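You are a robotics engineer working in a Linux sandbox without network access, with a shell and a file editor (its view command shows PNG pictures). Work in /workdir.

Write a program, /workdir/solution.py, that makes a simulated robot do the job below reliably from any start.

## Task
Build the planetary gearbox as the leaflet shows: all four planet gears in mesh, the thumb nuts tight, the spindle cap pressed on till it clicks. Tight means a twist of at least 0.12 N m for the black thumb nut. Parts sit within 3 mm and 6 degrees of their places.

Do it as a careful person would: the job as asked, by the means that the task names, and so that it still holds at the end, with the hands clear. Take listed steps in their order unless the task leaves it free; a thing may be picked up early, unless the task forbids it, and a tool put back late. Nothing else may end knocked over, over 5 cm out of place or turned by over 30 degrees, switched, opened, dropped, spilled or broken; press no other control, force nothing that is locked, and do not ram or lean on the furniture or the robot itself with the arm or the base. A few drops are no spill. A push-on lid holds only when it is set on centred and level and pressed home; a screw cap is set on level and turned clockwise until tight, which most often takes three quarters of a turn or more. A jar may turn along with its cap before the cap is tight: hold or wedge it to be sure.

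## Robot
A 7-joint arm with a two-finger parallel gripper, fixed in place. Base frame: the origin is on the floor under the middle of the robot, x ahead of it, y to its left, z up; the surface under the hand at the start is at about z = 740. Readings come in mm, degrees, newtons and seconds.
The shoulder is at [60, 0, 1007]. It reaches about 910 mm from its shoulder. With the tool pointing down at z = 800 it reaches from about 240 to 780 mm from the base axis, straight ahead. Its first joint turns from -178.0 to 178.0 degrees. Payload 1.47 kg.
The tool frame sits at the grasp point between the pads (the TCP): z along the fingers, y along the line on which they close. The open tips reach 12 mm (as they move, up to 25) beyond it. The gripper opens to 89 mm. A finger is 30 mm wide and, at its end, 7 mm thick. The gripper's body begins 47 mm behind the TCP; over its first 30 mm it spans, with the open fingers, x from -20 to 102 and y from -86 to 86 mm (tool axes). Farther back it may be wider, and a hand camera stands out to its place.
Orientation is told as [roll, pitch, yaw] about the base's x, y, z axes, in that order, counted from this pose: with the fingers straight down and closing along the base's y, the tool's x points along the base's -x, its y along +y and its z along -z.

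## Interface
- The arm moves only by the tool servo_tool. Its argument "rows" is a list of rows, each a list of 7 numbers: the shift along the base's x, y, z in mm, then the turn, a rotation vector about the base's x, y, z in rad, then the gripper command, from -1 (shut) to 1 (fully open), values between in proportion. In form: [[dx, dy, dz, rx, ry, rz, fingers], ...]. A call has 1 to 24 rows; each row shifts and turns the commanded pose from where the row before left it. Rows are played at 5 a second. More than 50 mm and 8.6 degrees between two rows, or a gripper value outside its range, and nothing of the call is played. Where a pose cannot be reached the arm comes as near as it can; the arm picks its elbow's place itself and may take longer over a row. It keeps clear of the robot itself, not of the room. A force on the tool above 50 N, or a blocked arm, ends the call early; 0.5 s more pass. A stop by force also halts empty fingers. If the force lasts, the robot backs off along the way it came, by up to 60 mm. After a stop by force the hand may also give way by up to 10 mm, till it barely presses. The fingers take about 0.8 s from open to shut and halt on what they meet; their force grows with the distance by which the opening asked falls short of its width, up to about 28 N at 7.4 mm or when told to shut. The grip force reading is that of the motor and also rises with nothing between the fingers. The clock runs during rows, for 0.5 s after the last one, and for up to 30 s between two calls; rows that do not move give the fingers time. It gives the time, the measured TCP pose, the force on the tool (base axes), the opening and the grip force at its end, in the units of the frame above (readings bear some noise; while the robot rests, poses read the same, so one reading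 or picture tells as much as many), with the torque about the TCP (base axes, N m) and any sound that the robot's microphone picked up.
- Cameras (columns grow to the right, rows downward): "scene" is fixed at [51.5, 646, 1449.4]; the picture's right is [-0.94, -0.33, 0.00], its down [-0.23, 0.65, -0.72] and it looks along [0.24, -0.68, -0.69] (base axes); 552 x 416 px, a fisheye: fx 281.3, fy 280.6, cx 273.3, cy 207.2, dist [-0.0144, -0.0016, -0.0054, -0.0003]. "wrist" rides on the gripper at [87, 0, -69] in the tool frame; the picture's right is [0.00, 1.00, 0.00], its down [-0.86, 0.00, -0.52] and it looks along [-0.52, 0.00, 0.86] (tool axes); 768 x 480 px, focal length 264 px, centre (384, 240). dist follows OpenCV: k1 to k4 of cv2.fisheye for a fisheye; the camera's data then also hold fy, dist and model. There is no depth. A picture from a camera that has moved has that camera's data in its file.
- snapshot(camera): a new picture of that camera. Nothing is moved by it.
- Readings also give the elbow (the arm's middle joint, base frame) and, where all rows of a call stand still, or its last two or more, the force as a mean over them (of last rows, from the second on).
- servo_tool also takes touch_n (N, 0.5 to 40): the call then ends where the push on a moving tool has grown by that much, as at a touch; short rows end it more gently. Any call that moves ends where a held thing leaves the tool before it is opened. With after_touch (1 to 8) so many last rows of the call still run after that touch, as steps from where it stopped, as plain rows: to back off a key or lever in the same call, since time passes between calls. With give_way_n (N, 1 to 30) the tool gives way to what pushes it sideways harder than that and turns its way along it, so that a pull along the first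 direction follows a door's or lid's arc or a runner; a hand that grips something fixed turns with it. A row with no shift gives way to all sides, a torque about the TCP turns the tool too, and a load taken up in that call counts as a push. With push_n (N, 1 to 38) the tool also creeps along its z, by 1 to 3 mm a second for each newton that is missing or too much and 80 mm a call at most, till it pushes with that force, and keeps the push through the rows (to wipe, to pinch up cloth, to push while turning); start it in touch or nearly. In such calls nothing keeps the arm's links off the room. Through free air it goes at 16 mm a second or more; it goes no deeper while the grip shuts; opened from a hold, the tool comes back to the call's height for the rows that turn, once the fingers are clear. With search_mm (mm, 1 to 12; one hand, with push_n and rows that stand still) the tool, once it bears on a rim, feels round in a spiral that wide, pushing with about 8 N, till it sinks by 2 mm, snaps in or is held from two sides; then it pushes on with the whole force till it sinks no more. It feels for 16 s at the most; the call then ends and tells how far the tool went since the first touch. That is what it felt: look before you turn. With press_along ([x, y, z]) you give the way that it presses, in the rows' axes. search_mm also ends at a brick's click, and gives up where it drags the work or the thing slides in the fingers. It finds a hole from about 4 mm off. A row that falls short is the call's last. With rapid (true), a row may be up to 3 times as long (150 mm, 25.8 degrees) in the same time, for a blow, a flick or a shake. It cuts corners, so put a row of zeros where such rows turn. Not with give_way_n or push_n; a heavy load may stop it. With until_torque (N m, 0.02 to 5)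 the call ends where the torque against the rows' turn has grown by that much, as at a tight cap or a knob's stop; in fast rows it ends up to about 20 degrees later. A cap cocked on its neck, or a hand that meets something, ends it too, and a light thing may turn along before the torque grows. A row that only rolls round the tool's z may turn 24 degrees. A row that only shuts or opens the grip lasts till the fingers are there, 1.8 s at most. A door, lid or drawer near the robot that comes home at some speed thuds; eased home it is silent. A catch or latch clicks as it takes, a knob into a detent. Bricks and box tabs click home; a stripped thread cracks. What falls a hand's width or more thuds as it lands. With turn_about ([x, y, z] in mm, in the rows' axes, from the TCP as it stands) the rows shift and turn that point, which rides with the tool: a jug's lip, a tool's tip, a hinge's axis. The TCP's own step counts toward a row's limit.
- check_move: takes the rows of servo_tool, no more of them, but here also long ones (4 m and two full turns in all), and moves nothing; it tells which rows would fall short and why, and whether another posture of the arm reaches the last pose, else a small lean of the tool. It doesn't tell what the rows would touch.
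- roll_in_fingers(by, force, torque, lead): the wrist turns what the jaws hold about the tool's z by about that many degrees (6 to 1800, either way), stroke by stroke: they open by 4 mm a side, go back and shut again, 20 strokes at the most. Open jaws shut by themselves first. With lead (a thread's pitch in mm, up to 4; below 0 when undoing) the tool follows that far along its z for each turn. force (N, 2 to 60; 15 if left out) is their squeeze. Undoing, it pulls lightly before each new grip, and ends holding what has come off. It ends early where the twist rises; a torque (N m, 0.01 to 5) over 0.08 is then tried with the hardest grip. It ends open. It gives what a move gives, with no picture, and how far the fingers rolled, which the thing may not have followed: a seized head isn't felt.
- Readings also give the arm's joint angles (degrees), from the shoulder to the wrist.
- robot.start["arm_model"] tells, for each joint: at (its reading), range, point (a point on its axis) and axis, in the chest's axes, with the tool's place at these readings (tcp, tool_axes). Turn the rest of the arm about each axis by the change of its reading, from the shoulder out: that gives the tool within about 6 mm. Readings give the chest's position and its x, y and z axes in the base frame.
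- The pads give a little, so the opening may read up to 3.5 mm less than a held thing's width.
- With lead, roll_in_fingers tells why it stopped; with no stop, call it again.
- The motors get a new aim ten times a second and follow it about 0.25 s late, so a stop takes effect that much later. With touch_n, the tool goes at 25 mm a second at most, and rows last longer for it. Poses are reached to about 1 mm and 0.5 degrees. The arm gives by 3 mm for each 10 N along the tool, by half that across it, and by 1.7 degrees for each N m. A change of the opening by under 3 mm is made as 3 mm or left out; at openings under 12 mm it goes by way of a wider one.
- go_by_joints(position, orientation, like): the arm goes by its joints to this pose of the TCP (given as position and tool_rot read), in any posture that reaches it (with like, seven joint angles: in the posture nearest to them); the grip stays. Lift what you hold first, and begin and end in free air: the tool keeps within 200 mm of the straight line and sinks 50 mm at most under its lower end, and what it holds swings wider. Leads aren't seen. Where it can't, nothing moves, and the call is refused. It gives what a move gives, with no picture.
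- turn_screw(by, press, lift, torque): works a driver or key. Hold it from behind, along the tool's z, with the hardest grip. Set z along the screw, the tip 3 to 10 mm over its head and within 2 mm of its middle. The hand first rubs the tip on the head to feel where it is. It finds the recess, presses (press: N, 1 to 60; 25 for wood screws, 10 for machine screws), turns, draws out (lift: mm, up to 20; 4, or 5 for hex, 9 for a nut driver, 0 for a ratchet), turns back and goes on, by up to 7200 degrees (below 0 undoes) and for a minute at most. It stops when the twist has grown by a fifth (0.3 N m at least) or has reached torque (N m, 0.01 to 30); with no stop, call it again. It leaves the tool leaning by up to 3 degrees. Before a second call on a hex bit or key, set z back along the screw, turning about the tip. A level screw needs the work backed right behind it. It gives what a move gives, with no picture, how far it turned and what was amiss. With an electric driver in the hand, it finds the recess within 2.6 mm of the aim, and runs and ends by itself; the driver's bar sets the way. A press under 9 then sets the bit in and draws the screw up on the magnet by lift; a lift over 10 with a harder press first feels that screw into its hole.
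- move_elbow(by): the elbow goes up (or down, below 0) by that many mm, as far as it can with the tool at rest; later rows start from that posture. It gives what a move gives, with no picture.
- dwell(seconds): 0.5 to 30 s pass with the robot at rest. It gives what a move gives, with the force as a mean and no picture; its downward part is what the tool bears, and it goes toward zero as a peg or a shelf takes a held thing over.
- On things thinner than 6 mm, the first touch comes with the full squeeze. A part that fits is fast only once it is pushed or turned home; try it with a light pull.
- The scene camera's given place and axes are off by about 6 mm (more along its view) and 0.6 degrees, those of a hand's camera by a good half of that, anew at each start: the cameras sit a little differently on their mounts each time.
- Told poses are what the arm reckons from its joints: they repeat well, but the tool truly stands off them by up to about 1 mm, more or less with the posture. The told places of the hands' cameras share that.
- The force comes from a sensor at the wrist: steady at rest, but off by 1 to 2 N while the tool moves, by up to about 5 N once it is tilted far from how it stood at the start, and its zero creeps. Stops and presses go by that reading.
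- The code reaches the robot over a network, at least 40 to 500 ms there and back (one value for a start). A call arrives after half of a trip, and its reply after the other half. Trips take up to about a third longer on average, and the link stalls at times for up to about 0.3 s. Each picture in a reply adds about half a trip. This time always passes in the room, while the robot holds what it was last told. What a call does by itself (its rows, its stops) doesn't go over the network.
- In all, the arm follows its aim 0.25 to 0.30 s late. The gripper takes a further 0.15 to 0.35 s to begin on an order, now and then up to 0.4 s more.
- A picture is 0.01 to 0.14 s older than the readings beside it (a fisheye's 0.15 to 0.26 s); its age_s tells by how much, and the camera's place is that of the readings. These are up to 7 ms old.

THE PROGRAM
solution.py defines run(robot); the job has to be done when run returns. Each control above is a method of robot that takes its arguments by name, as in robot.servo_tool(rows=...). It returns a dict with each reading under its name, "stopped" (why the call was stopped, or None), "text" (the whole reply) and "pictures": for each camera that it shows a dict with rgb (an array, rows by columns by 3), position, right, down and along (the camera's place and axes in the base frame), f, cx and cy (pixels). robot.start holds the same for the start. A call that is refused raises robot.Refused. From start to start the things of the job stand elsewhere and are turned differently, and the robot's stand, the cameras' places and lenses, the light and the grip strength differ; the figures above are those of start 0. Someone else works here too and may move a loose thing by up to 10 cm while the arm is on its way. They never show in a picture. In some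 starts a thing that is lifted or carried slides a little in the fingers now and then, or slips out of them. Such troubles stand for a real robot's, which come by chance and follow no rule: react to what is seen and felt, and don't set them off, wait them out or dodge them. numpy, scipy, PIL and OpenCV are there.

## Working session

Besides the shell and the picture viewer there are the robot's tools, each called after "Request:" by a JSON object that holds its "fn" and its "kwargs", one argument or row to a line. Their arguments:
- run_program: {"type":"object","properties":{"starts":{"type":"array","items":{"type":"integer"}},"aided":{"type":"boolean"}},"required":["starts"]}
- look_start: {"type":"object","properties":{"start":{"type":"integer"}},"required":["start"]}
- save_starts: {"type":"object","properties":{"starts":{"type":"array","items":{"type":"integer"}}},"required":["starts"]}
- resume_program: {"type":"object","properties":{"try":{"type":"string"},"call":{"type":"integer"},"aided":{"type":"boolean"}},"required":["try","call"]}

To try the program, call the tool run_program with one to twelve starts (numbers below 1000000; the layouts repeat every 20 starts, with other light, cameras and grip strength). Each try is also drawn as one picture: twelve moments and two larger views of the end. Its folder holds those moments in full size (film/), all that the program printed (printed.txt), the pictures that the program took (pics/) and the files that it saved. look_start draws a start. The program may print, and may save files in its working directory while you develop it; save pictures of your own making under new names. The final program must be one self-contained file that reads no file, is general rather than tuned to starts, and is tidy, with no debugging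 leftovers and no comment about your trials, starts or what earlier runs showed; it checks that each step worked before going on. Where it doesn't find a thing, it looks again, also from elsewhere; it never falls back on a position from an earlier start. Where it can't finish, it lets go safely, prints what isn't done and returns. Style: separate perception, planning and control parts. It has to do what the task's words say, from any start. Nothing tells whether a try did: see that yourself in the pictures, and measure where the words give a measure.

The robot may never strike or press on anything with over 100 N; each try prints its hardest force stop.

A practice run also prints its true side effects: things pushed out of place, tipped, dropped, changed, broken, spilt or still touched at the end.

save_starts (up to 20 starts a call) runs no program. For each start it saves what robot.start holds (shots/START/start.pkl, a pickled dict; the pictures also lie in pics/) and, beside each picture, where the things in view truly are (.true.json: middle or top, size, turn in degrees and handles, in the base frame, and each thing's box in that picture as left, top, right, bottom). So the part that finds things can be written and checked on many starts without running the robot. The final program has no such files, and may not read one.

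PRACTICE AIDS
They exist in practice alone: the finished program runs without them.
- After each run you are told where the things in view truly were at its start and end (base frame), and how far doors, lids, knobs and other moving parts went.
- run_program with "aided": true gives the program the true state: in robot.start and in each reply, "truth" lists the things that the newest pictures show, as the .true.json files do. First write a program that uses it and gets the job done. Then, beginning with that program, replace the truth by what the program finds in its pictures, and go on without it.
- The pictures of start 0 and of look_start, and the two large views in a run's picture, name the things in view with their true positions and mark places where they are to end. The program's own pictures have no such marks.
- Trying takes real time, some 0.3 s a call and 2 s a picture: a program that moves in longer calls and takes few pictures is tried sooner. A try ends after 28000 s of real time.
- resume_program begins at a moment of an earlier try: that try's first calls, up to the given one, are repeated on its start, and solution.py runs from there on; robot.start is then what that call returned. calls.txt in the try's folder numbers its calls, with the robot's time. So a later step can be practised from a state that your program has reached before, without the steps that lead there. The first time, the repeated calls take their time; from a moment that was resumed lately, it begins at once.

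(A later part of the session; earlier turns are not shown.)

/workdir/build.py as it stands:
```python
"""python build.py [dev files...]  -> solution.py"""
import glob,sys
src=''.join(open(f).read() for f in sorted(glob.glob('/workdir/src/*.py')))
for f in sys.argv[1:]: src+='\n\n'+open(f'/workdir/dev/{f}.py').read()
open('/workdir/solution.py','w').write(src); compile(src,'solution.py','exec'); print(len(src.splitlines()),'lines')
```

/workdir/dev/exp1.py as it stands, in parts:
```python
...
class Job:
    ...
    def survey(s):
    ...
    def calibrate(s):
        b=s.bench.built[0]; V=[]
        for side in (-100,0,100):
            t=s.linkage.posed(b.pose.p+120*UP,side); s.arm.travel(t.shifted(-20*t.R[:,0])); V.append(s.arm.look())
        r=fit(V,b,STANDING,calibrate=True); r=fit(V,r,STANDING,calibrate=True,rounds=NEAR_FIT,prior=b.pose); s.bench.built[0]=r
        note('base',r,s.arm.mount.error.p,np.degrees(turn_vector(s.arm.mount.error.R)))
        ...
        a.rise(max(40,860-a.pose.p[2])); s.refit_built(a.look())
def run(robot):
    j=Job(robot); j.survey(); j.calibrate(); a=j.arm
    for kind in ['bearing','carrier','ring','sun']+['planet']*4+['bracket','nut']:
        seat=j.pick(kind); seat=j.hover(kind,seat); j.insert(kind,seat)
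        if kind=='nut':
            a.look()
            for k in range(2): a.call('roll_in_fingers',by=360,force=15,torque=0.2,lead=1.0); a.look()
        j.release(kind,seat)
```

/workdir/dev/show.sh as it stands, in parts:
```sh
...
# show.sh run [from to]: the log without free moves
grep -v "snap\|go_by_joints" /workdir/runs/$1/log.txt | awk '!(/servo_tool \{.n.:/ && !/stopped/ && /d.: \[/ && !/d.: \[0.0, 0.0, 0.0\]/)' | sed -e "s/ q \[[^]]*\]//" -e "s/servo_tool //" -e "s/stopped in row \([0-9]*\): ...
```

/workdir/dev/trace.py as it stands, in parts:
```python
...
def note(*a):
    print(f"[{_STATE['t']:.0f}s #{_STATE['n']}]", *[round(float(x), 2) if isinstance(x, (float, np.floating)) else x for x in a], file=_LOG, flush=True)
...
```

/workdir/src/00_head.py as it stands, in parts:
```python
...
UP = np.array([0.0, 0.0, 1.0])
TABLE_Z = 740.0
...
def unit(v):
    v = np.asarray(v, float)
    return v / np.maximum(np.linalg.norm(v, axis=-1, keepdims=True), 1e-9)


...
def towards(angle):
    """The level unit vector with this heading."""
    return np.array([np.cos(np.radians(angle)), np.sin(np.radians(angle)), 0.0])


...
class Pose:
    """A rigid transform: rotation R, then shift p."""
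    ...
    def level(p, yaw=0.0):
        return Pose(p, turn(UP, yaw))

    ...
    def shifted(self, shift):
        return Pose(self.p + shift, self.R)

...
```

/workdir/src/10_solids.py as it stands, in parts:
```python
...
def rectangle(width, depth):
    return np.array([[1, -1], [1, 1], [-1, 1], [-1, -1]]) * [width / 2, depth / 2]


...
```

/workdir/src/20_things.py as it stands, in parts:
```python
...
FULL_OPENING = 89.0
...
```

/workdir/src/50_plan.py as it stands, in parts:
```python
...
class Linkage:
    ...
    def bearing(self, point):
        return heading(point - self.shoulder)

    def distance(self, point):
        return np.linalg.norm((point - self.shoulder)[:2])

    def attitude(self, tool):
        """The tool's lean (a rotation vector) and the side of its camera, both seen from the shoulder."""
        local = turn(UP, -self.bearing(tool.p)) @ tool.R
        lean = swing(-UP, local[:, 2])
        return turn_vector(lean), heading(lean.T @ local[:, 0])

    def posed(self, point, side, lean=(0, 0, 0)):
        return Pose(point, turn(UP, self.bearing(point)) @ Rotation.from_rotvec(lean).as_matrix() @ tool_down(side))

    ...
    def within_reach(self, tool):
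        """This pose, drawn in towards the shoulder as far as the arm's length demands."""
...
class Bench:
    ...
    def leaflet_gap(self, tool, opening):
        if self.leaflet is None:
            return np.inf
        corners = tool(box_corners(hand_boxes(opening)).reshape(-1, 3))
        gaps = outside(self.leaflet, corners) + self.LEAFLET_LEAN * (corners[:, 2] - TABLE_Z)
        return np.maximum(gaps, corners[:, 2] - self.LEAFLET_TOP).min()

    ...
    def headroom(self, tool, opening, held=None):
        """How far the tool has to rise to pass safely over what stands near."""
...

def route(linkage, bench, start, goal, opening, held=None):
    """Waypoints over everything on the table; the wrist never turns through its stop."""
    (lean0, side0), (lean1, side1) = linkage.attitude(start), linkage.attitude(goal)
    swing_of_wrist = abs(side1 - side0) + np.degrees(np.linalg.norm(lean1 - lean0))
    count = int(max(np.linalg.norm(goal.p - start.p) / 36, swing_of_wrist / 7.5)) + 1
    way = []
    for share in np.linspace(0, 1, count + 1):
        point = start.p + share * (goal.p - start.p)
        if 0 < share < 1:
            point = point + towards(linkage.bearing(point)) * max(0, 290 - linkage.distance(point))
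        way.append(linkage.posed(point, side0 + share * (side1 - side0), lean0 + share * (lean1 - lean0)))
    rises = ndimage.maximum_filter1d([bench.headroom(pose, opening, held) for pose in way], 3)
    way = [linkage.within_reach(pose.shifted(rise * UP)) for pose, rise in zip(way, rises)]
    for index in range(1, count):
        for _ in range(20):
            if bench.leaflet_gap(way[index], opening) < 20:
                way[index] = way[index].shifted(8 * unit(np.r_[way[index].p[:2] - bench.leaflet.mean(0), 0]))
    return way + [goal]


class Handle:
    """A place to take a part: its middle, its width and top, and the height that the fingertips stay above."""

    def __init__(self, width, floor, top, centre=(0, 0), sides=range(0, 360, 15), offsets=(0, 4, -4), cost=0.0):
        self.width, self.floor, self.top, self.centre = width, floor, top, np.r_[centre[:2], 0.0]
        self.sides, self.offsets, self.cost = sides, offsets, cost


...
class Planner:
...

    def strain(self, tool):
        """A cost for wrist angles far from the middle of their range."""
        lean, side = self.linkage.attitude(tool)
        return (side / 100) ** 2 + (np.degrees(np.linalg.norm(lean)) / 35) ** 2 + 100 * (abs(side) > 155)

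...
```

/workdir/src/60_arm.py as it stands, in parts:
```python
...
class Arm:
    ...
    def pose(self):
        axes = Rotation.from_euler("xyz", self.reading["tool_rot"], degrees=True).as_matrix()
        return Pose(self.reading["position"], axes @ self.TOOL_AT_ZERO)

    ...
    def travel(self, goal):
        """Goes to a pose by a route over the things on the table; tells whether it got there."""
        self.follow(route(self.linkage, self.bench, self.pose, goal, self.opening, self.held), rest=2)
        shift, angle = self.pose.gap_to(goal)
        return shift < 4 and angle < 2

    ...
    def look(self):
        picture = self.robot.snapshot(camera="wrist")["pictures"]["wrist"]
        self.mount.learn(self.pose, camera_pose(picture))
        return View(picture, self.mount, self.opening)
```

```bash
cd /workdir && grep -v snap runs/$(ls runs | tail -1)/log.txt | sed -e "s/servo_tool //; s/'//g; s/  */ /g; s/{stopped in row \([0-9]*\):/{R\1/; s/stopped in row.*//" | cut -c1-270
```

```text
[429s #1] {n: 2, d: [0.0, 0.0, 0.0]} -> [412.9, 316.2, 872.3] [0.8, -0.4, -133.3] F [-0.1, 0.1, -0.41] T [-0.01, -0.02, 0.0] w 32.3 0.1 q [16, 9, 26, 124, -6, 49, 0] 
[434s #2] {n: 21, d: [0.0, 0.0, -12.3]} -> [412.9, 315.8, 860.7] [0.1, -0.1, 1.8] F [-0.21, 0.08, -0.25] T [-0.01, -0.03, 0.01] w 32.3 0.0 q [4, 11, 39, 125, -10, 46, -133] 
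[436s #3] {touch_n: 5, n: 8, d: [0.0, 0.4, -30.7]} -> [413.2, 316.4, 829.8] [0.1, -0.1, 1.7] F [-0.3, 0.2, -0.1] T [-0.02, -0.04, 0.01] w 32.3 0.0 q [5, 15, 37, 126, -14, 42, -130] 
[438s #4] {n: 2, d: [0.0, 0.0, 0.0]} -> [413.2, 315.8, 830.0] [0.0, -0.1, 1.7] F [-0.29, -0.88, 0.21] T [-0.07, -0.02, 0.01] w 24.5 28.1 q [5, 15, 37, 126, -14, 42, -130] 
[442s #5] {until_torque: 0.06, n: 12, d: [0.0, 0.0, -0.8]} -> [413.4, 316.2, 828.9] [-0.2, 0.5, 81.9] F [0.3, -2.1, 1.7] T [-0.08, -0.02, 0.01] w 24.5 27.8 q [39, 12, 3, 126, -2, 42, 141] 
[443s #6] {n: 2, d: [0.0, 0.0, 0.0]} -> [413.1, 316.6, 828.7] [0.3, 0.2, 81.8] F [0.08, -0.55, 0.38] T [-0.04, -0.03, 0.0] w 33.7 0.1 q [39, 12, 3, 126, -1, 42, 141] 
[446s #7] {n: 12, d: [0.0, 0.0, 0.0]} -> [413.4, 316.6, 827.9] [-0.4, 0.2, 2.4] F [-0.1, 0.3, -0.2] T [-0.04, -0.01, 0.01] w 33.7 0.0 q [5, 16, 38, 126, -15, 43, -130] 
[448s #8] {n: 2, d: [-0.5, -0.4, 1.3]} -> [412.4, 315.8, 829.8] [0.0, -0.2, 1.4] F [-0.1, 0.3, -0.5] T [-0.05, -0.01, 0.01] w 33.7 0.0 q [5, 15, 38, 126, -14, 42, -129] 
[449s #9] {n: 2, d: [0.0, 0.0, 0.0]} -> [412.2, 315.8, 829.6] [0.0, -0.1, 1.4] F [-0.14, 0.25, -0.36] T [-0.07, -0.01, 0.02] w 24.5 27.8 q [5, 15, 38, 126, -14, 42, -129] 
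[452s #10] {until_torque: 0.06, n: 12, d: [0.0, 0.0, -0.8]} -> [413.2, 315.1, 828.8] [-0.2, 0.5, 81.2] F [1.2, -1.1, -0.2] T [-0.01, -0.04, 0.01] w 24.5 27.5 q [39, 12, 3, 126, -2, 42, 142] 
[454s #11] {n: 2, d: [0.0, 0.0, 0.0]} -> [412.7, 316.3, 829.0] [-0.2, 0.5, 81.3] F [0.27, -0.65, 0.04] T [-0.04, -0.02, 0.0] w 33.7 0.1 q [39, 12, 3, 126, -2, 42, 142] 
[457s #12] {n: 12, d: [0.0, 0.0, 0.0]} -> [413.0, 316.3, 828.5] [-0.5, -0.6, 1.5] F [-0.1, -0.2, -0.5] T [0.02, -0.03, 0.0] w 33.7 0.1 q [5, 16, 38, 126, -15, 42, -128] 
[458s #13] {n: 2, d: [-0.1, -0.1, -0.1]} -> [412.5, 316.3, 827.9] [0.2, 0.2, 1.8] F [-0.2, 0.2, -0.4] T [-0.03, -0.02, 0.01] w 33.7 0.1 q [4, 16, 38, 126, -14, 42, -130] 
[460s #14] {n: 2, d: [0.0, 0.0, 0.0]} -> [412.6, 315.9, 828.0] [0.1, 0.2, 1.7] F [-0.21, -0.62, -0.12] T [-0.05, -0.04, -0.01] w 24.5 27.5 q [4, 16, 38, 126, -14, 42, -130] 
[463s #15] {until_torque: 0.06, n: 12, d: [-0.0, 0.0, -0.8]} -> [413.0, 315.2, 827.4] [0.0, -0.1, 81.6] F [2.4, -1.1, -0.3] T [-0.01, 0.0, 0.02] w 24.5 28.1 q [39, 12, 3, 127, -1, 41, 141] 
[464s #16] {n: 2, d: [0.0, 0.0, 0.0]} -> [412.2, 316.0, 827.4] [0.0, -0.1, 81.5] F [0.2, -0.09, -0.37] T [-0.03, -0.05, 0.01] w 33.3 0.0 q [39, 12, 3, 127, -1, 41, 141] 
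[468s #17] {n: 12, d: [0.0, 0.0, 0.0]} -> [411.8, 316.3, 827.0] [0.3, -0.1, 2.2] F [-0.4, 0.4, -0.3] T [-0.06, -0.05, 0.01] w 33.3 0.0 q [4, 16, 38, 127, -14, 42, -130] 
[469s #18] {n: 2, d: [1.1, -0.1, 0.7]} -> [413.7, 316.4, 828.1] [-0.1, 0.3, 1.4] F [-0.4, 0.4, -0.3] T [-0.05, -0.07, 0.01] w 33.3 0.0 q [5, 16, 38, 126, -14, 43, -129] 
[470s #19] {n: 2, d: [0.0, 0.0, 0.0]} -> [413.7, 316.0, 828.1] [-0.2, 0.3, 1.4] F [-0.53, -0.24, 0.01] T [-0.13, -0.09, 0.0] w 24.5 27.9 q [5, 16, 38, 126, -14, 43, -129] 
[477s #20] {until_torque: 0.06, n: 24, d: [-0.0, -0.0, -0.8]} -> [413.4, 315.9, 827.3] [0.4, -0.1, 81.4] F [0.0, 0.7, -0.2] T [0.0, -0.07, 0.02] w 24.5 27.7 q [39, 13, 3, 126, 0, 41, 140] 
[480s #21] {n: 2, d: [0.0, 0.0, 0.0]} -> [413.6, 315.8, 827.6] [0.4, -0.1, 81.4] F [-0.13, 0.3, -0.86] T [-0.01, -0.02, 0.01] w 33.3 0.0 q [39, 13, 3, 126, 0, 41, 141] 
[483s #22] {n: 12, d: [0.0, 0.0, 0.0]} -> [413.6, 315.8, 827.7] [0.2, 0.8, 1.4] F [-0.5, 0.3, 0.0] T [-0.03, -0.07, 0.0] w 33.3 0.1 q [4, 16, 38, 126, -14, 43, -130] 
[484s #23] {n: 2, d: [-0.7, 0.4, -0.8]} -> [413.1, 316.2, 827.1] [-0.1, -0.3, 1.9] F [-0.3, 0.1, -0.3] T [-0.01, -0.04, 0.01] w 33.3 0.0 q [5, 16, 38, 126, -15, 42, -129] 
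[486s #24] {n: 2, d: [0.0, 0.0, 0.0]} -> [413.2, 315.8, 827.1] [-0.2, -0.3, 1.9] F [-0.33, -0.58, 0.0] T [0.02, -0.01, -0.01] w 24.5 27.5 q [5, 16, 38, 126, -15, 42, -129] 
[489s #25] {until_torque: 0.06, n: 24, d: [0.0, -0.0, -0.8]} -> [413.1, 316.0, 826.8] [0.7, 0.1, -146.2] F [0.1, -0.9, -0.3] T [-0.05, -0.04, -0.03] w 24.5 28.0 q [24, 13, 18, 126, -7, 41, 14] {R14 the torque grew by the amount asked; the commanded pose is now the measu
[489s #26] [(gearbox base, [400.0, 264.0, 778.0], -14.0, [740.0, 816.0]), (black thumb nut, [413.0, 316.0, 803.0], -139.0, [796.0, 810.0])]
[490s #27] {n: 2, d: [0.0, 0.0, 0.0]} -> [413.1, 316.0, 826.8] [0.7, 0.1, -146.1] F [-0.16, -0.36, -0.29] T [-0.03, -0.03, -0.02] w 24.5 28.1 q [24, 13, 18, 126, -7, 41, 14] 
[492s #28] {until_torque: 0.1, n: 15, d: [0.0, -0.0, -0.1]} -> [413.2, 316.0, 826.8] [0.7, 0.1, -149.8] F [-0.3, 0.2, -0.2] T [-0.04, 0.01, -0.04] w 24.5 27.5 q [25, 13, 18, 126, -7, 41, 17] {R3 the torque grew by the amount asked; the commanded pose is now the measured
[493s #29] {n: 2, d: [0.0, 0.0, 0.0]} -> [413.2, 316.0, 826.8] [0.7, 0.1, -149.8] F [-0.22, 0.05, -0.26] T [-0.02, 0.0, -0.02] w 24.5 27.6 q [25, 13, 18, 126, -7, 41, 17] 
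[493s #30] [(gearbox base, [400.0, 264.0, 778.0], -14.0, [740.0, 816.0]), (black thumb nut, [413.0, 316.0, 803.0], -143.0, [796.0, 810.0])]
[494s #31] {until_torque: 0.1, n: 15, d: [0.0, -0.0, -0.1]} -> [413.2, 316.0, 826.8] [0.7, 0.1, -151.3] F [-0.6, 0.2, -0.3] T [-0.02, -0.07, -0.05] w 24.5 28.0 q [25, 13, 17, 126, -7, 41, 18] {R3 the torque grew by the amount asked; the commanded pose is now the measure
[495s #32] {n: 2, d: [0.0, 0.0, 0.0]} -> [413.2, 316.0, 826.8] [0.7, 0.1, -151.2] F [-0.53, 0.11, -0.25] T [-0.04, -0.05, -0.03] w 24.5 28.1 q [25, 13, 18, 126, -7, 41, 18] 
[495s #33] [(gearbox base, [400.0, 264.0, 778.0], -14.0, [740.0, 816.0]), (black thumb nut, [413.0, 316.0, 803.0], -144.0, [796.0, 810.0])]
[497s #34] {until_torque: 0.1, n: 15, d: [0.0, -0.0, -0.1]} -> [413.2, 316.0, 826.8] [0.7, 0.1, -152.8] F [-0.5, 0.6, -0.2] T [-0.04, -0.04, -0.06] w 24.5 27.8 q [25, 13, 17, 126, -7, 41, 20] {R3 the torque grew by the amount asked; the commanded pose is now the measure
[498s #35] {n: 2, d: [0.0, 0.0, 0.0]} -> [413.2, 316.0, 826.8] [0.7, 0.1, -152.6] F [-0.51, 0.23, -0.28] T [-0.07, -0.07, 0.0] w 24.5 28.1 q [25, 13, 17, 126, -7, 41, 20] 
[498s #36] [(gearbox base, [400.0, 264.0, 778.0], -14.0, [740.0, 816.0]), (black thumb nut, [413.0, 316.0, 803.0], -146.0, [796.0, 810.0])]
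[499s #37] {n: 2, d: [0.0, 0.0, 0.0]} -> [413.2, 316.0, 826.8] [0.7, 0.1, -152.6] F [-0.4, 0.24, -0.29] T [-0.03, -0.06, 0.01] w 33.7 0.1 q [25, 13, 17, 126, -7, 41, 20] 
[499s #38] [(gearbox base, [400.0, 264.0, 778.0], -14.0, [740.0, 816.0]), (black thumb nut, [413.0, 316.0, 803.0], -146.0, [796.0, 810.0])]
[501s #39] {n: 5, d: [0.0, 0.0, 60.0]} -> [412.8, 315.9, 886.9] [0.7, 0.1, -152.6] F [-0.4, 0.5, -0.2] T [-0.06, -0.04, 0.0] w 33.7 0.1 q [24, 7, 18, 123, -4, 50, 17] 
[501s #39] IK [ 11.3 13.35 0. 156.04 0. -49.39 -0.01] [0.49 0.1 0.87]
[504s #40] {n: 12, d: [147.2, -215.9, 13.1]} -> [559.9, 100.2, 899.8] [0.1, 60.0, -168.5] F [2.2, -3.54, -1.48] T [0.33, -0.04, 0.54] w 33.7 0.1 q [11, 13, 0, 156, 0, -49, 0] 
[504s #40] True [177.1, 23.0, 1280.0]
[504s #40] IK [ -10.91 28.44 0. 103.08 53.59 85.05 -135.91] [-0.1 0.49 0.87]
[510s #41] {n: 24, d: [0.1, -0.2, 0.2]} -> [560.3, 100.0, 900.2] [0.3, 60.0, -78.7] F [1.5, -2.9, -3.5] T [0.71, 0.24, 0.13] w 33.7 0.1 q [-13, 62, 3, 59, -129, -90, 53] 
[511s #42] {n: 2, d: [0.0, 0.0, 0.0]} -> [560.3, 99.9, 900.2] [0.2, 59.9, -78.8] F [1.4, -2.91, -3.51] T [0.7, 0.24, 0.14] w 33.7 0.1 q [-13, 62, 3, 59, -129, -90, 53] 
[511s #42] True [338.0, -59.9, 1096.0]
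[511s #42] IK [ 26.52 5.54 0. 136.47 -91.8 48.36 134.37] [ 0.42 -0.28 0.86]
[516s #43] {n: 24, d: [-0.2, 0.1, -0.1]} -> [560.3, 100.2, 899.8] [10.3, 32.3, -174.0] F [0.7, -0.8, -0.7] T [0.11, 0.06, 0.08] w 33.7 0.2 q [74, 31, -72, 111, -147, -29, 165] 
[519s #44] {n: 11, d: [-0.1, 0.0, -0.1]} -> [560.0, 101.0, 899.4] [4.6, 55.7, 154.1] F [0.5, -1.3, -0.4] T [0.11, -0.01, 0.11] w 33.7 0.1 q [88, 104, -111, 124, -88, -59, 175] {out of reach, approached as far as the arm can: row 9 (row 9: joint 7 at its end (1 is at the
[519s #44] False [118.1, 288.0, 956.0]
[519s #44] IK [ 12.25 39.11 0. 74.04 -0. 106.86 -0. ] [ 0.75 0.16 -0.64]
[523s #45] {n: 20, d: [-40.0, -1.0, 0.6]} -> [530.1, 98.5, 898.3] [14.2, -13.7, 179.2] F [-1.0, 1.6, -0.1] T [-0.21, -0.17, 0.08] w 33.7 0.1 q [34, 64, -53, 51, -149, -95, 175] {out of reach, approached as far as the arm can: row 14 (row 14: joint 6, 7 at its end (1 is 
[523s #45] False [311.8, 121.9, 1109.0]
```

```bash
cd /workdir
python - <<'E'
p='/workdir/src/50_plan.py'; s=open(p).read()
a=s.index('def route('); b=s.index('class Handle')
s=s[:a]+'''def clear_of_leaflet(bench, tool, opening):
    for _ in range(20):
        if bench.leaflet_gap(tool, opening) > 20:
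            break
        tool = tool.shifted(8 * unit(np.r_[tool.p[:2] - bench.leaflet.mean(0), 0]))
    return tool


def route(linkage, bench, start, goal, opening, held=None):
    """Waypoints over everything on the table.

    The wrist never turns through its stop, and a leaning tool is set upright on the way, so that it cannot flip.
    """
    knots = [np.r_[pose.p, np.degrees(lean), side] for pose in (start, goal) for lean, side in [linkage.attitude(pose)]]
    if np.linalg.norm(knots[1] - knots[0]) > 40:
        upright = [1, 1, 1, 0, 0, 0, 1]
        knots = [knots[0], *(k * upright for k in knots if np.linalg.norm(k[3:6]) > 14), knots[1]]
    way = [start]
    for first, last in zip(knots, knots[1:]):
        change = last - first
        count = int(max(np.linalg.norm(change[:3]) / 40, np.linalg.norm(change[3:]) / 7.5)) + 1
        for share in np.arange(1, count + 1) / count:
            point, lean, side = np.split(first + share * change, [3, 6])
            if share < 1:
                point = point + towards(linkage.bearing(point)) * max(0, 250 - linkage.distance(point))
            way.append(linkage.posed(point, side[0], np.radians(lean)))
    rises = ndimage.maximum_filter1d([bench.headroom(pose, opening, held) for pose in way], 3)
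    way = [linkage.within_reach(pose.shifted(rise * UP)) for pose, rise in zip(way, rises)]
    return [way[0], *(clear_of_leaflet(bench, pose, opening) for pose in way[1:-1]), way[-1], goal]


'''+s[b:]
s=s.replace('''    def strain(self, tool):''','''    def viewpoint(self, spot, height, side=0.0, aside=0.0):
        """A tool pose from which the camera sees a spot from above, clear of the fingers."""
        tool = self.linkage.posed(np.r_[spot[:2], TABLE_Z + height], side) @ Pose([-25, aside, 0])
        tool = tool.shifted(self.bench.headroom(tool, FULL_OPENING) * UP)
        return self.linkage.within_reach(clear_of_leaflet(self.bench, tool, FULL_OPENING))

    def strain(self, tool):''')
open(p,'w').write(s)
s=open('/workdir/dev/exp1.py').read()
s=s[:s.index('def run(robot)')]
s+='''
def run(robot):
    j=Job(robot); a=j.arm; j.survey(); lf=[t for t in robot.truth if 'leaflet' in t['name']]
    lf=[t for l in _PICS for t in l['truth'] if 'leaflet' in t['name']]
    if lf: j.bench.leaflet=Pose.level(lf[0]['centre'],lf[0]['yaw'])(np.c_[rectangle(*lf[0]['size'][:2]),np.zeros(4)])[:,:2]
    j.calibrate(); rng=np.random.default_rng(1)
    for t in sorted(j.bench.loose,key=lambda t:j.linkage.bearing(t.middle)):
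        spot=t.middle+rng.normal(0,4,3)
        for aside in (55,-55):
            if not a.travel(j.planner.viewpoint(spot,110,0,aside)): note('NOT REACHED')
            a.look(); _PICS[-1]['tag']=(t.kind,spot)
'''
open('/workdir/dev/exp4.py','w').write(s)
E
python build.py exp4 trace
```

```text
1036 lines
```

Request:
{"fn": "run_program", "kwargs": {
  "starts": [0,1,2,6,7,8,10,13,15,16,17,19],
  "aided": true
}}

```text
start 0: the program ran to its end; ended at 100 s after 69 calls; force stops 0; side effects: none; picture: runs/009_start0/film.png
truly, at the start (base frame, mm): gearbox base middle [432.0, 303.0, 778.0], turned -39.0 degrees; thrust bearing middle [289.0, 366.0, 759.0], turned -35.0 degrees; planet carrier middle [375.0, 450.0, 761.0], turned -88.0 degrees; ring gear middle [217.0, 611.0, 768.0], turned 40.0 degrees; sun gear middle [237.0, 405.0, 770.0], turned -35.0 degrees; planet gear middle [121.0, 485.0, 760.0], turned -35.0 degrees; planet gear middle [179.0, 416.0, 760.0], turned -92.0 degrees; planet gear middle [476.0, 123.0, 756.0], turned -62.0 degrees; planet gear middle [583.0, 270.0, 756.0], turned -78.0 degrees; top bracket middle [708.0, 125.0, 753.0], turned -47.0 degrees; gearbox crank middle [623.0, 220.0, 765.0], turned -168.0 degrees; black thumb nut middle [557.0, 94.0, 756.0], turned 94.0 degrees; black thumb nut middle [588.0, 136.0, 756.0], turned 27.0 degrees; black thumb nut middle [593.0, 57.0, 756.0], turned -47.0 degrees; spindle cap middle [635.0, 11.0, 756.0], turned -47.0 degrees; cover board middle [635.0, 133.0, 744.0], turned -47.0 degrees
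truly, at the end (base frame, mm): gearbox base middle [432.0, 303.0, 778.0], turned -39.0 degrees; thrust bearing middle [289.0, 366.0, 759.0], turned -35.0 degrees; planet carrier middle [375.0, 450.0, 761.0], turned -88.0 degrees; ring gear middle [217.0, 611.0, 768.0], turned 40.0 degrees; sun gear middle [237.0, 405.0, 770.0], turned -35.0 degrees; planet gear middle [121.0, 485.0, 760.0], turned -35.0 degrees; planet gear middle [179.0, 416.0, 760.0], turned -92.0 degrees; planet gear middle [476.0, 123.0, 756.0], turned -62.0 degrees; planet gear middle [583.0, 270.0, 756.0], turned -78.0 degrees; top bracket middle [708.0, 125.0, 753.0], turned -47.0 degrees; gearbox crank middle [623.0, 220.0, 765.0], turned -168.0 degrees; gear board middle [257.0, 486.0, 750.0], turned -35.0 degrees

start 1: the program ran to its end; ended at 76 s after 69 calls; force stops 0; side effects: none; picture: runs/009_start1/film.png
truly, at the start (base frame, mm): gearbox base middle [546.0, 335.0, 778.0], turned -137.0 degrees; thrust bearing middle [390.0, 408.0, 759.0], turned -41.0 degrees; planet carrier middle [457.0, 540.0, 761.0], turned -23.0 degrees; ring gear middle [284.0, 643.0, 767.0], turned 77.0 degrees; sun gear middle [304.0, 460.0, 770.0], turned -110.0 degrees; planet gear middle [217.0, 531.0, 760.0], turned 35.0 degrees; planet gear middle [261.0, 489.0, 760.0], turned 142.0 degrees; planet gear middle [623.0, 133.0, 760.0], turned 142.0 degrees; planet gear middle [761.0, 11.0, 756.0], turned -152.0 degrees; top bracket middle [785.0, 177.0, 753.0], turned -37.0 degrees; gearbox crank middle [689.0, 270.0, 765.0], turned -37.0 degrees; black thumb nut middle [622.0, 255.0, 756.0], turned -65.0 degrees; black thumb nut middle [577.0, 217.0, 750.0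], turned 102.0 degrees; black thumb nut middle [701.0, 71.0, 756.0], turned -146.0 degrees; spindle cap middle [734.0, 52.0, 756.0], turned -37.0 degrees; cover board middle [712.0, 171.0, 744.0], turned -37.0 degrees
truly, at the end (base frame, mm): gearbox base middle [546.0, 335.0, 778.0], turned -137.0 degrees; thrust bearing middle [390.0, 408.0, 759.0], turned -41.0 degrees; planet carrier middle [457.0, 540.0, 761.0], turned -23.0 degrees; ring gear middle [284.0, 643.0, 767.0], turned 77.0 degrees; sun gear middle [304.0, 460.0, 770.0], turned -110.0 degrees; planet gear middle [217.0, 531.0, 760.0], turned 35.0 degrees; planet gear middle [261.0, 489.0, 760.0], turned 142.0 degrees; planet gear middle [623.0, 133.0, 760.0], turned 142.0 degrees; planet gear middle [761.0, 11.0, 756.0], turned -152.0 degrees; top bracket middle [785.0, 177.0, 753.0], turned -37.0 degrees; gearbox crank middle [689.0, 270.0, 765.0], turned -37.0 degrees; black thumb nut middle [622.0, 255.0, 756.0], turned -65.0 degrees; black thumb nut middle [577.0, 217.0, 750.0], turned 102.0 degrees; black thumb nut middle [701.0, 71.0, 756.0], turned -146.0 degrees; spindle cap middle [734.0, 52.0, 756.0], turned -37.0 degrees; gear board middle [370.0, 530.0, 750.0], turned -41.0 degrees

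start 2: the program ran to its end; ended at 86 s after 69 calls; force stops 0; side effects: none; picture: runs/009_start2/film.png
truly, at the start (base frame, mm): gearbox base middle [345.0, 288.0, 778.0], turned 93.0 degrees; thrust bearing middle [201.0, 344.0, 759.0], turned -45.0 degrees; planet carrier middle [247.0, 444.0, 761.0], turned -55.0 degrees; ring gear middle [161.0, 599.0, 768.0], turned 110.0 degrees; sun gear middle [157.0, 391.0, 770.0], turned -45.0 degrees; planet gear middle [29.0, 499.0, 756.0], turned -30.0 degrees; planet gear middle [119.0, 428.0, 760.0], turned 102.0 degrees; planet gear middle [436.0, 138.0, 760.0], turned -74.0 degrees; planet gear middle [465.0, 87.0, 760.0], turned 124.0 degrees; top bracket middle [619.0, 133.0, 753.0], turned -42.0 degrees; gearbox crank middle [551.0, 200.0, 765.0], turned -95.0 degrees; black thumb nut middle [483.0, 168.0, 756.0], turned 31.0 degrees; black thumb nut middle [525.0, 103.0, 756.0], turned 51.0 degrees; black thumb nut middle [511.0, 55.0, 756.0], turned -42.0 degrees; spindle cap middle [579.0, 17.0, 756.0], turned 178.0 degrees; cover board middle [546.0, 134.0, 744.0], turned -42.0 degrees
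truly, at the end (base frame, mm): gearbox base middle [345.0, 288.0, 778.0], turned 93.0 degrees; thrust bearing middle [201.0, 344.0, 759.0], turned -45.0 degrees; planet carrier middle [247.0, 444.0, 761.0], turned -55.0 degrees; ring gear middle [161.0, 599.0, 768.0], turned 110.0 degrees; sun gear middle [157.0, 391.0, 770.0], turned -45.0 degrees; planet gear middle [29.0, 499.0, 756.0], turned -30.0 degrees; planet gear middle [119.0, 428.0, 760.0], turned 102.0 degrees; planet gear middle [436.0, 138.0, 760.0], turned -74.0 degrees; planet gear middle [465.0, 87.0, 760.0], turned 124.0 degrees; top bracket middle [619.0, 133.0, 753.0], turned -42.0 degrees; gearbox crank middle [551.0, 200.0, 765.0], turned -95.0 degrees; black thumb nut middle [483.0, 168.0, 756.0], turned 31.0 degrees; black thumb nut middle [525.0, 103.0, 756.0], turned 51.0 degrees; black thumb nut middle [511.0, 55.0, 756.0], turned -42.0 degrees; spindle cap middle [579.0, 17.0, 756.0], turned 178.0 degrees; gear board middle [191.0, 468.0, 750.0], turned -45.0 degrees

start 6: the program ran to its end; ended at 92 s after 69 calls; force stops 0; side effects: none; picture: runs/009_start6/film.png
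truly, at the start (base frame, mm): gearbox base middle [504.0, 303.0, 778.0], turned -79.0 degrees; thrust bearing middle [338.0, 359.0, 759.0], turned -41.0 degrees; planet carrier middle [434.0, 459.0, 761.0], turned -157.0 degrees; ring gear middle [320.0, 570.0, 768.0], turned -53.0 degrees; sun gear middle [291.0, 404.0, 770.0], turned -41.0 degrees; planet gear middle [195.0, 484.0, 760.0], turned -41.0 degrees; planet gear middle [235.0, 433.0, 760.0], turned 130.0 degrees; planet gear middle [564.0, 87.0, 751.0], turned 104.0 degrees; planet gear middle [631.0, 115.0, 760.0], turned 140.0 degrees; top bracket middle [768.0, 137.0, 753.0], turned -43.0 degrees; gearbox crank middle [700.0, 255.0, 765.0], turned -133.0 degrees; black thumb nut middle [587.0, 160.0, 756.0], turned -85.0 degrees; black thumb nut middle [718.0, 74.0, 756.0], turned 37.0 degrees; black thumb nut middle [660.0, 60.0, 756.0], turned -43.0 degrees; spindle cap middle [705.0, 18.0, 756.0], turned -43.0 degrees; gear board middle [319.0, 482.0, 750.0], turned -41.0 degrees
truly, at the end (base frame, mm): gearbox base middle [504.0, 303.0, 778.0], turned -79.0 degrees; thrust bearing middle [338.0, 359.0, 759.0], turned -41.0 degrees; planet carrier middle [434.0, 459.0, 761.0], turned -157.0 degrees; ring gear middle [320.0, 570.0, 768.0], turned -53.0 degrees; sun gear middle [291.0, 404.0, 770.0], turned -41.0 degrees; planet gear middle [195.0, 484.0, 760.0], turned -41.0 degrees; planet gear middle [235.0, 433.0, 760.0], turned 130.0 degrees; planet gear middle [564.0, 87.0, 751.0], turned 104.0 degrees; planet gear middle [631.0, 115.0, 760.0], turned 140.0 degrees; top bracket middle [768.0, 137.0, 753.0], turned -43.0 degrees; gearbox crank middle [700.0, 255.0, 765.0], turned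 -133.0 degrees; black thumb nut middle [587.0, 160.0, 756.0], turned -85.0 degrees; black thumb nut middle [718.0, 74.0, 756.0], turned 37.0 degrees; black thumb nut middle [660.0, 60.0, 756.0], turned -43.0 degrees; spindle cap middle [705.0, 18.0, 756.0], turned -43.0 degrees; gear board middle [319.0, 482.0, 750.0], turned -41.0 degrees

start 7: the program ran to its end; ended at 108 s after 69 calls; force stops 0; side effects: none; picture: runs/009_start7/film.png
truly, at the start (base frame, mm): gearbox base middle [406.0, -99.0, 778.0], turned 84.0 degrees; thrust bearing middle [342.0, 50.0, 759.0], turned -86.0 degrees; planet carrier middle [483.0, 24.0, 760.0], turned 76.0 degrees; ring gear middle [519.0, 262.0, 766.0], turned -162.0 degrees; sun gear middle [320.0, 104.0, 770.0], turned -67.0 degrees; planet gear middle [347.0, 280.0, 757.0], turned 82.0 degrees; planet gear middle [313.0, 159.0, 760.0], turned -116.0 degrees; planet gear middle [298.0, -224.0, 752.0], turned 96.0 degrees; planet gear middle [355.0, -276.0, 760.0], turned 151.0 degrees; top bracket middle [489.0, -381.0, 753.0], turned -90.0 degrees; gearbox crank middle [485.0, -257.0, 765.0], turned 121.0 degrees; black thumb nut middle [414.0, -209.0, 756.0], turned -127.0 degrees; black thumb nut middle [323.0, -420.0, 751.0], turned -41.0 degrees; black thumb nut middle [362.0, -365.0, 756.0], turned 85.0 degrees; spindle cap middle [391.0, -422.0, 756.0], turned -27.0 degrees; gearbox leaflet middle [710.0, -83.0, 873.0], turned -87.0 degrees
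truly, at the end (base frame, mm): gearbox base middle [406.0, -99.0, 778.0], turned 84.0 degrees; thrust bearing middle [342.0, 50.0, 759.0], turned -86.0 degrees; planet carrier middle [483.0, 24.0, 760.0], turned 76.0 degrees; ring gear middle [519.0, 262.0, 766.0], turned -162.0 degrees; sun gear middle [320.0, 104.0, 770.0], turned -67.0 degrees; planet gear middle [347.0, 280.0, 757.0], turned 82.0 degrees; planet gear middle [313.0, 159.0, 760.0], turned -116.0 degrees; planet gear middle [298.0, -224.0, 752.0], turned 96.0 degrees; planet gear middle [355.0, -276.0, 760.0], turned 151.0 degrees; top bracket middle [489.0, -381.0, 753.0], turned -90.0 degrees; gearbox crank middle [485.0, -257.0, 765.0], turned 121.0 degrees; black thumb nut middle [414.0, -209.0, 756.0], turned -127.0 degrees; black thumb nut middle [323.0, -420.0, 751.0], turned -41.0 degrees; black thumb nut middle [362.0, -365.0, 756.0], turned 85.0 degrees; spindle cap middle [391.0, -422.0, 756.0], turned -27.0 degrees; gear board middle [415.0, 151.0, 750.0], turned -86.0 degrees

start 8: the program ran to its end; ended at 85 s after 69 calls; force stops 0; side effects: none; picture: runs/009_start8/film.png
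truly, at the start (base frame, mm): gearbox base middle [441.0, -41.0, 778.0], turned 85.0 degrees; thrust bearing middle [328.0, 111.0, 759.0], turned -94.0 degrees; planet carrier middle [464.0, 171.0, 761.0], turned 76.0 degrees; ring gear middle [444.0, 319.0, 768.0], turned -21.0 degrees; sun gear middle [335.0, 176.0, 770.0], turned -94.0 degrees; planet gear middle [343.0, 300.0, 760.0], turned -94.0 degrees; planet gear middle [338.0, 239.0, 760.0], turned -94.0 degrees; planet gear middle [386.0, -155.0, 757.0], turned 167.0 degrees; planet gear middle [336.0, -176.0, 760.0], turned -86.0 degrees; top bracket middle [478.0, -345.0, 753.0], turned -90.0 degrees; gearbox crank middle [513.0, -230.0, 765.0], turned 46.0 degrees; black thumb nut middle [436.0, -166.0, 756.0], turned -128.0 degrees; black thumb nut middle [307.0, -223.0, 752.0], turned 90.0 degrees; black thumb nut middle [388.0, -342.0, 756.0], turned 163.0 degrees; spindle cap middle [348.0, -380.0, 756.0], turned -90.0 degrees; cover board middle [430.0, -290.0, 744.0], turned -90.0 degrees
truly, at the end (base frame, mm): gearbox base middle [441.0, -41.0, 778.0], turned 85.0 degrees; thrust bearing middle [328.0, 111.0, 759.0], turned -94.0 degrees; planet carrier middle [464.0, 171.0, 761.0], turned 76.0 degrees; ring gear middle [444.0, 319.0, 768.0], turned -21.0 degrees; sun gear middle [335.0, 176.0, 770.0], turned -94.0 degrees; planet gear middle [343.0, 300.0, 760.0], turned -94.0 degrees; planet gear middle [338.0, 239.0, 760.0], turned -94.0 degrees; planet gear middle [386.0, -155.0, 757.0], turned 167.0 degrees; planet gear middle [336.0, -176.0, 760.0], turned -86.0 degrees; top bracket middle [478.0, -345.0, 753.0], turned -90.0 degrees; gearbox crank middle [513.0, -230.0, 765.0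], turned 46.0 degrees; black thumb nut middle [436.0, -166.0, 756.0], turned -128.0 degrees; black thumb nut middle [307.0, -223.0, 752.0], turned 90.0 degrees; black thumb nut middle [388.0, -342.0, 756.0], turned 163.0 degrees; gear board middle [415.0, 199.0, 750.0], turned -94.0 degrees

start 10: the program ran to its end; ended at 77 s after 69 calls; force stops 0; side effects: none; picture: runs/009_start10/film.png
truly, at the start (base frame, mm): gearbox base middle [549.0, 305.0, 778.0], turned -38.0 degrees; planet carrier middle [448.0, 448.0, 760.0], turned -65.0 degrees; ring gear middle [293.0, 629.0, 768.0], turned 102.0 degrees; sun gear middle [331.0, 306.0, 761.0], turned 80.0 degrees; planet gear middle [193.0, 504.0, 760.0], turned -4.0 degrees; planet gear middle [213.0, 557.0, 760.0], turned 58.0 degrees; planet gear middle [612.0, 134.0, 760.0], turned -175.0 degrees; planet gear middle [558.0, 62.0, 752.0], turned -52.0 degrees; top bracket middle [759.0, 130.0, 753.0], turned -45.0 degrees; gearbox crank middle [652.0, 200.0, 765.0], turned -111.0 degrees; black thumb nut middle [580.0, 189.0, 756.0], turned -147.0 degrees; black thumb nut middle [709.0, -33.0, 749.0], turned -156.0 degrees; black thumb nut middle [648.0, 57.0, 756.0], turned -45.0 degrees; spindle cap middle [719.0, 35.0, 756.0], turned -49.0 degrees; cover board middle [686.0, 134.0, 744.0], turned -45.0 degrees
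truly, at the end (base frame, mm): gearbox base middle [549.0, 305.0, 778.0], turned -38.0 degrees; thrust bearing middle [327.0, 384.0, 759.0], turned -48.0 degrees; planet carrier middle [448.0, 448.0, 760.0], turned -65.0 degrees; ring gear middle [293.0, 629.0, 768.0], turned 102.0 degrees; sun gear middle [331.0, 306.0, 761.0], turned 80.0 degrees; planet gear middle [193.0, 504.0, 760.0], turned -4.0 degrees; planet gear middle [213.0, 557.0, 760.0], turned 58.0 degrees; top bracket middle [759.0, 130.0, 753.0], turned -45.0 degrees; gearbox crank middle [652.0, 200.0, 765.0], turned -111.0 degrees; gear board middle [323.0, 508.0, 750.0], turned -48.0 degrees

start 13: the program ran to its end; ended at 98 s after 69 calls; force stops 0; side effects: none; picture: runs/009_start13/film.png
truly, at the start (base frame, mm): gearbox base middle [503.0, 229.0, 778.0], turned -34.0 degrees; thrust bearing middle [291.0, 252.0, 759.0], turned -47.0 degrees; planet carrier middle [362.0, 289.0, 761.0], turned 178.0 degrees; ring gear middle [304.0, 534.0, 766.0], turned -21.0 degrees; sun gear middle [248.0, 301.0, 770.0], turned -47.0 degrees; planet gear middle [115.0, 401.0, 757.0], turned 88.0 degrees; planet gear middle [203.0, 346.0, 760.0], turned -47.0 degrees; planet gear middle [561.0, -21.0, 760.0], turned -131.0 degrees; planet gear middle [725.0, -124.0, 756.0], turned 87.0 degrees; top bracket middle [735.0, 12.0, 753.0], turned -41.0 degrees; gearbox crank middle [631.0, 40.0, 765.0], turned -142.0 degrees; black thumb nut middle [556.0, 65.0, 756.0], turned -123.0 degrees; black thumb nut middle [588.0, 156.0, 747.0], turned -12.0 degrees; black thumb nut middle [669.0, -58.0, 756.0], turned 17.0 degrees; spindle cap middle [676.0, -110.0, 756.0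], turned -41.0 degrees; gear board middle [284.0, 376.0, 750.0], turned -47.0 degrees
truly, at the end (base frame, mm): gearbox base middle [503.0, 229.0, 778.0], turned -34.0 degrees; thrust bearing middle [291.0, 252.0, 759.0], turned -47.0 degrees; planet carrier middle [362.0, 289.0, 761.0], turned 178.0 degrees; ring gear middle [304.0, 534.0, 766.0], turned -21.0 degrees; sun gear middle [248.0, 301.0, 770.0], turned -47.0 degrees; planet gear middle [115.0, 401.0, 757.0], turned 88.0 degrees; planet gear middle [203.0, 346.0, 760.0], turned -47.0 degrees; planet gear middle [561.0, -21.0, 760.0], turned -131.0 degrees; planet gear middle [725.0, -124.0, 756.0], turned 87.0 degrees; top bracket middle [735.0, 12.0, 753.0], turned -41.0 degrees; gearbox crank middle [631.0, 40.0, 765.0], turned -142.0 degrees; black thumb nut middle [556.0, 65.0, 756.0], turned -123.0 degrees; black thumb nut middle [588.0, 156.0, 747.0], turned -12.0 degrees; black thumb nut middle [669.0, -58.0, 756.0], turned 17.0 degrees; gear board middle [284.0, 376.0, 750.0], turned -47.0 degrees

start 15: the program ran to its end; ended at 79 s after 69 calls; force stops 0; side effects: none; picture: runs/009_start15/film.png
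truly, at the start (base frame, mm): gearbox base middle [369.0, 257.0, 778.0], turned -2.0 degrees; thrust bearing middle [235.0, 336.0, 759.0], turned -44.0 degrees; planet carrier middle [279.0, 446.0, 761.0], turned 166.0 degrees; ring gear middle [123.0, 547.0, 768.0], turned 53.0 degrees; sun gear middle [71.0, 378.0, 752.0], turned -24.0 degrees; planet gear middle [176.0, 333.0, 756.0], turned 136.0 degrees; planet gear middle [232.0, 508.0, 760.0], turned -112.0 degrees; planet gear middle [434.0, 74.0, 756.0], turned 62.0 degrees; planet gear middle [568.0, -61.0, 756.0], turned -132.0 degrees; top bracket middle [653.0, 94.0, 753.0], turned -45.0 degrees; gearbox crank middle [585.0, 201.0, 765.0], turned 141.0 degrees; black thumb nut middle [650.0, -18.0, 751.0], turned 40.0 degrees; black thumb nut middle [535.0, 113.0, 756.0], turned -45.0 degrees; black thumb nut middle [542.0, 42.0, 756.0], turned -27.0 degrees; spindle cap middle [585.0, -23.0, 756.0], turned -45.0 degrees; gearbox leaflet middle [623.0, 408.0, 873.0], turned -44.0 degrees
truly, at the end (base frame, mm): gearbox base middle [369.0, 257.0, 778.0], turned -2.0 degrees; thrust bearing middle [235.0, 336.0, 759.0], turned -44.0 degrees; planet carrier middle [279.0, 446.0, 761.0], turned 166.0 degrees; ring gear middle [123.0, 547.0, 768.0], turned 53.0 degrees; sun gear middle [71.0, 378.0, 752.0], turned -24.0 degrees; planet gear middle [176.0, 333.0, 756.0], turned 136.0 degrees; planet gear middle [232.0, 508.0, 760.0], turned -112.0 degrees; planet gear middle [434.0, 74.0, 756.0], turned 62.0 degrees; planet gear middle [568.0, -61.0, 756.0], turned -132.0 degrees; top bracket middle [653.0, 94.0, 753.0], turned -45.0 degrees; gearbox crank middle [585.0, 201.0, 765.0], turned 141.0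 degrees; black thumb nut middle [535.0, 113.0, 756.0], turned -45.0 degrees; black thumb nut middle [542.0, 42.0, 756.0], turned -27.0 degrees; gear board middle [223.0, 460.0, 750.0], turned -44.0 degrees

start 16: the program ran to its end; ended at 77 s after 69 calls; force stops 0; side effects: none; picture: runs/009_start16/film.png
truly, at the start (base frame, mm): gearbox base middle [523.0, 373.0, 778.0], turned 130.0 degrees; thrust bearing middle [311.0, 395.0, 759.0], turned -46.0 degrees; planet carrier middle [368.0, 481.0, 761.0], turned 147.0 degrees; ring gear middle [321.0, 677.0, 765.0], turned -42.0 degrees; sun gear middle [268.0, 443.0, 770.0], turned -46.0 degrees; planet gear middle [132.0, 548.0, 751.0], turned 114.0 degrees; planet gear middle [264.0, 595.0, 760.0], turned 20.0 degrees; planet gear middle [533.0, 136.0, 760.0], turned 62.0 degrees; planet gear middle [634.0, 139.0, 760.0], turned 155.0 degrees; top bracket middle [724.0, 165.0, 753.0], turned -45.0 degrees; gearbox crank middle [651.0, 225.0, 765.0], turned 62.0 degrees; black thumb nut middle [655.0, 34.0, 756.0], turned -18.0 degrees; black thumb nut middle [607.0, 297.0, 756.0], turned 4.0 degrees; black thumb nut middle [612.0, 92.0, 756.0], turned -45.0 degrees; spindle cap middle [692.0, 80.0, 756.0], turned 61.0 degrees; cover board middle [651.0, 170.0, 744.0], turned -45.0 degrees
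truly, at the end (base frame, mm): gearbox base middle [523.0, 373.0, 778.0], turned 130.0 degrees; thrust bearing middle [311.0, 395.0, 759.0], turned -46.0 degrees; planet carrier middle [368.0, 481.0, 761.0], turned 147.0 degrees; ring gear middle [321.0, 677.0, 765.0], turned -42.0 degrees; sun gear middle [268.0, 443.0, 770.0], turned -46.0 degrees; planet gear middle [132.0, 548.0, 751.0], turned 114.0 degrees; planet gear middle [264.0, 595.0, 760.0], turned 20.0 degrees; planet gear middle [533.0, 136.0, 760.0], turned 62.0 degrees; planet gear middle [634.0, 139.0, 760.0], turned 155.0 degrees; top bracket middle [724.0, 165.0, 753.0], turned -45.0 degrees; gearbox crank middle [651.0, 225.0, 765.0], turned 62.0 degrees; black thumb nut middle [655.0, 34.0, 756.0], turned -18.0 degrees; black thumb nut middle [612.0, 92.0, 756.0], turned -45.0 degrees; gear board middle [303.0, 519.0, 750.0], turned -46.0 degrees

start 17: the program ran to its end; ended at 83 s after 69 calls; force stops 0; side effects: none; picture: runs/009_start17/film.png
truly, at the start (base frame, mm): gearbox base middle [398.0, 252.0, 778.0], turned -43.0 degrees; thrust bearing middle [237.0, 329.0, 759.0], turned -45.0 degrees; planet carrier middle [361.0, 385.0, 758.0], turned -46.0 degrees; ring gear middle [241.0, 587.0, 768.0], turned -8.0 degrees; sun gear middle [192.0, 376.0, 770.0], turned -45.0 degrees; planet gear middle [57.0, 474.0, 757.0], turned 90.0 degrees; planet gear middle [146.0, 419.0, 760.0], turned -45.0 degrees; planet gear middle [516.0, 218.0, 757.0], turned -130.0 degrees; planet gear middle [465.0, 106.0, 760.0], turned 110.0 degrees; top bracket middle [660.0, 95.0, 753.0], turned -42.0 degrees; gearbox crank middle [609.0, 203.0, 765.0], turned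 -151.0 degrees; black thumb nut middle [502.0, 150.0, 756.0], turned -42.0 degrees; black thumb nut middle [568.0, 69.0, 756.0], turned 104.0 degrees; black thumb nut middle [541.0, 20.0, 756.0], turned 34.0 degrees; spindle cap middle [617.0, 1.0, 756.0], turned 108.0 degrees; gear board middle [226.0, 453.0, 750.0], turned -45.0 degrees
truly, at the end (base frame, mm): gearbox base middle [398.0, 252.0, 778.0], turned -43.0 degrees; thrust bearing middle [237.0, 329.0, 759.0], turned -45.0 degrees; planet carrier middle [361.0, 385.0, 758.0], turned -46.0 degrees; ring gear middle [241.0, 587.0, 768.0], turned -8.0 degrees; sun gear middle [192.0, 376.0, 770.0], turned -45.0 degrees; planet gear middle [57.0, 474.0, 757.0], turned 90.0 degrees; planet gear middle [146.0, 419.0, 760.0], turned -45.0 degrees; planet gear middle [516.0, 218.0, 757.0], turned -130.0 degrees; planet gear middle [465.0, 106.0, 760.0], turned 110.0 degrees; top bracket middle [660.0, 95.0, 753.0], turned -42.0 degrees; gearbox crank middle [609.0, 203.0, 765.0], turned -151.0 degrees; black thumb nut middle [502.0, 150.0, 756.0], turned -42.0 degrees; black thumb nut middle [568.0, 69.0, 756.0], turned 104.0 degrees; black thumb nut middle [541.0, 20.0, 756.0], turned 34.0 degrees; spindle cap middle [617.0, 1.0, 756.0], turned 108.0 degrees; gear board middle [226.0, 453.0, 750.0], turned -45.0 degrees

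start 19: the program ran to its end; ended at 88 s after 69 calls; force stops 0; side effects: none; picture: runs/009_start19/film.png
truly, at the start (base frame, mm): gearbox base middle [575.0, 328.0, 778.0], turned -153.0 degrees; thrust bearing middle [368.0, 342.0, 759.0], turned -47.0 degrees; planet carrier middle [373.0, 451.0, 761.0], turned 60.0 degrees; ring gear middle [326.0, 596.0, 768.0], turned -65.0 degrees; sun gear middle [322.0, 361.0, 770.0], turned -24.0 degrees; planet gear middle [239.0, 481.0, 760.0], turned -47.0 degrees; planet gear middle [245.0, 401.0, 753.0], turned 126.0 degrees; planet gear middle [579.0, 103.0, 760.0], turned 35.0 degrees; planet gear middle [636.0, 87.0, 760.0], turned 82.0 degrees; top bracket middle [794.0, 95.0, 753.0], turned -45.0 degrees; gearbox crank middle [757.0, 200.0, 765.0], turned 173.0 degrees; black thumb nut middle [794.0, -18.0, 750.0], turned 30.0 degrees; black thumb nut middle [757.0, 24.0, 756.0], turned 142.0 degrees; black thumb nut middle [701.0, 38.0, 756.0], turned -29.0 degrees; spindle cap middle [718.0, -3.0, 756.0], turned -77.0 degrees; gear board middle [362.0, 466.0, 750.0], turned -47.0 degrees
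truly, at the end (base frame, mm): gearbox base middle [575.0, 328.0, 778.0], turned -153.0 degrees; thrust bearing middle [368.0, 342.0, 759.0], turned -47.0 degrees; planet carrier middle [373.0, 451.0, 761.0], turned 60.0 degrees; ring gear middle [326.0, 596.0, 768.0], turned -65.0 degrees; sun gear middle [322.0, 361.0, 770.0], turned -24.0 degrees; planet gear middle [239.0, 481.0, 760.0], turned -47.0 degrees; planet gear middle [245.0, 401.0, 753.0], turned 126.0 degrees; planet gear middle [579.0, 103.0, 760.0], turned 35.0 degrees; planet gear middle [636.0, 87.0, 760.0], turned 82.0 degrees; top bracket middle [794.0, 95.0, 753.0], turned -45.0 degrees; gearbox crank middle [757.0, 200.0, 765.0], turned 173.0 degrees; black thumb nut middle [794.0, -18.0, 750.0], turned 30.0 degrees; black thumb nut middle [757.0, 24.0, 756.0], turned 142.0 degrees; black thumb nut middle [701.0, 38.0, 756.0], turned -29.0 degrees; spindle cap middle [718.0, -3.0, 756.0], turned -77.0 degrees; gear board middle [362.0, 466.0, 750.0], turned -47.0 degrees
```

```bash
cd /workdir && grep -c "NOT REACHED" runs/009*/log.txt | tr '\n' ' '; ls -l --time-style=full-iso runs/009*/log.pkl | cut -c24-80 | awk '{print $(NF-2), $(NF-1)}' | tr '\n' ' '; df -h /workdir | tail -1
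```

```text
runs/009_start0/log.txt:0 runs/009_start1/log.txt:0 runs/009_start10/log.txt:0 runs/009_start13/log.txt:0 runs/009_start15/log.txt:0 runs/009_start16/log.txt:0 runs/009_start17/log.txt:0 runs/009_start19/log.txt:0 runs/009_start2/log.txt:0 runs/009_start6/log.txt:0 runs/009_start7/log.txt:0 runs/009_start8/log.txt:0 09:49:40.971831511 +0000 09:46:07.847823721 +0000 09:47:45.196071015 +0000 09:49:37.655831390 +0000 09:47:32.059826799 +0000 09:49:20.067830747 +0000 09:49:28.243831046 +0000 09:47:54.591827623 +0000 09:46:24.431824328 +0000 09:46:24.723824338 +0000 09:46:50.095825266 +0000 09:47:45.907827305 +0000 /dev/vda        252G  2.2G   79G   3% /
```

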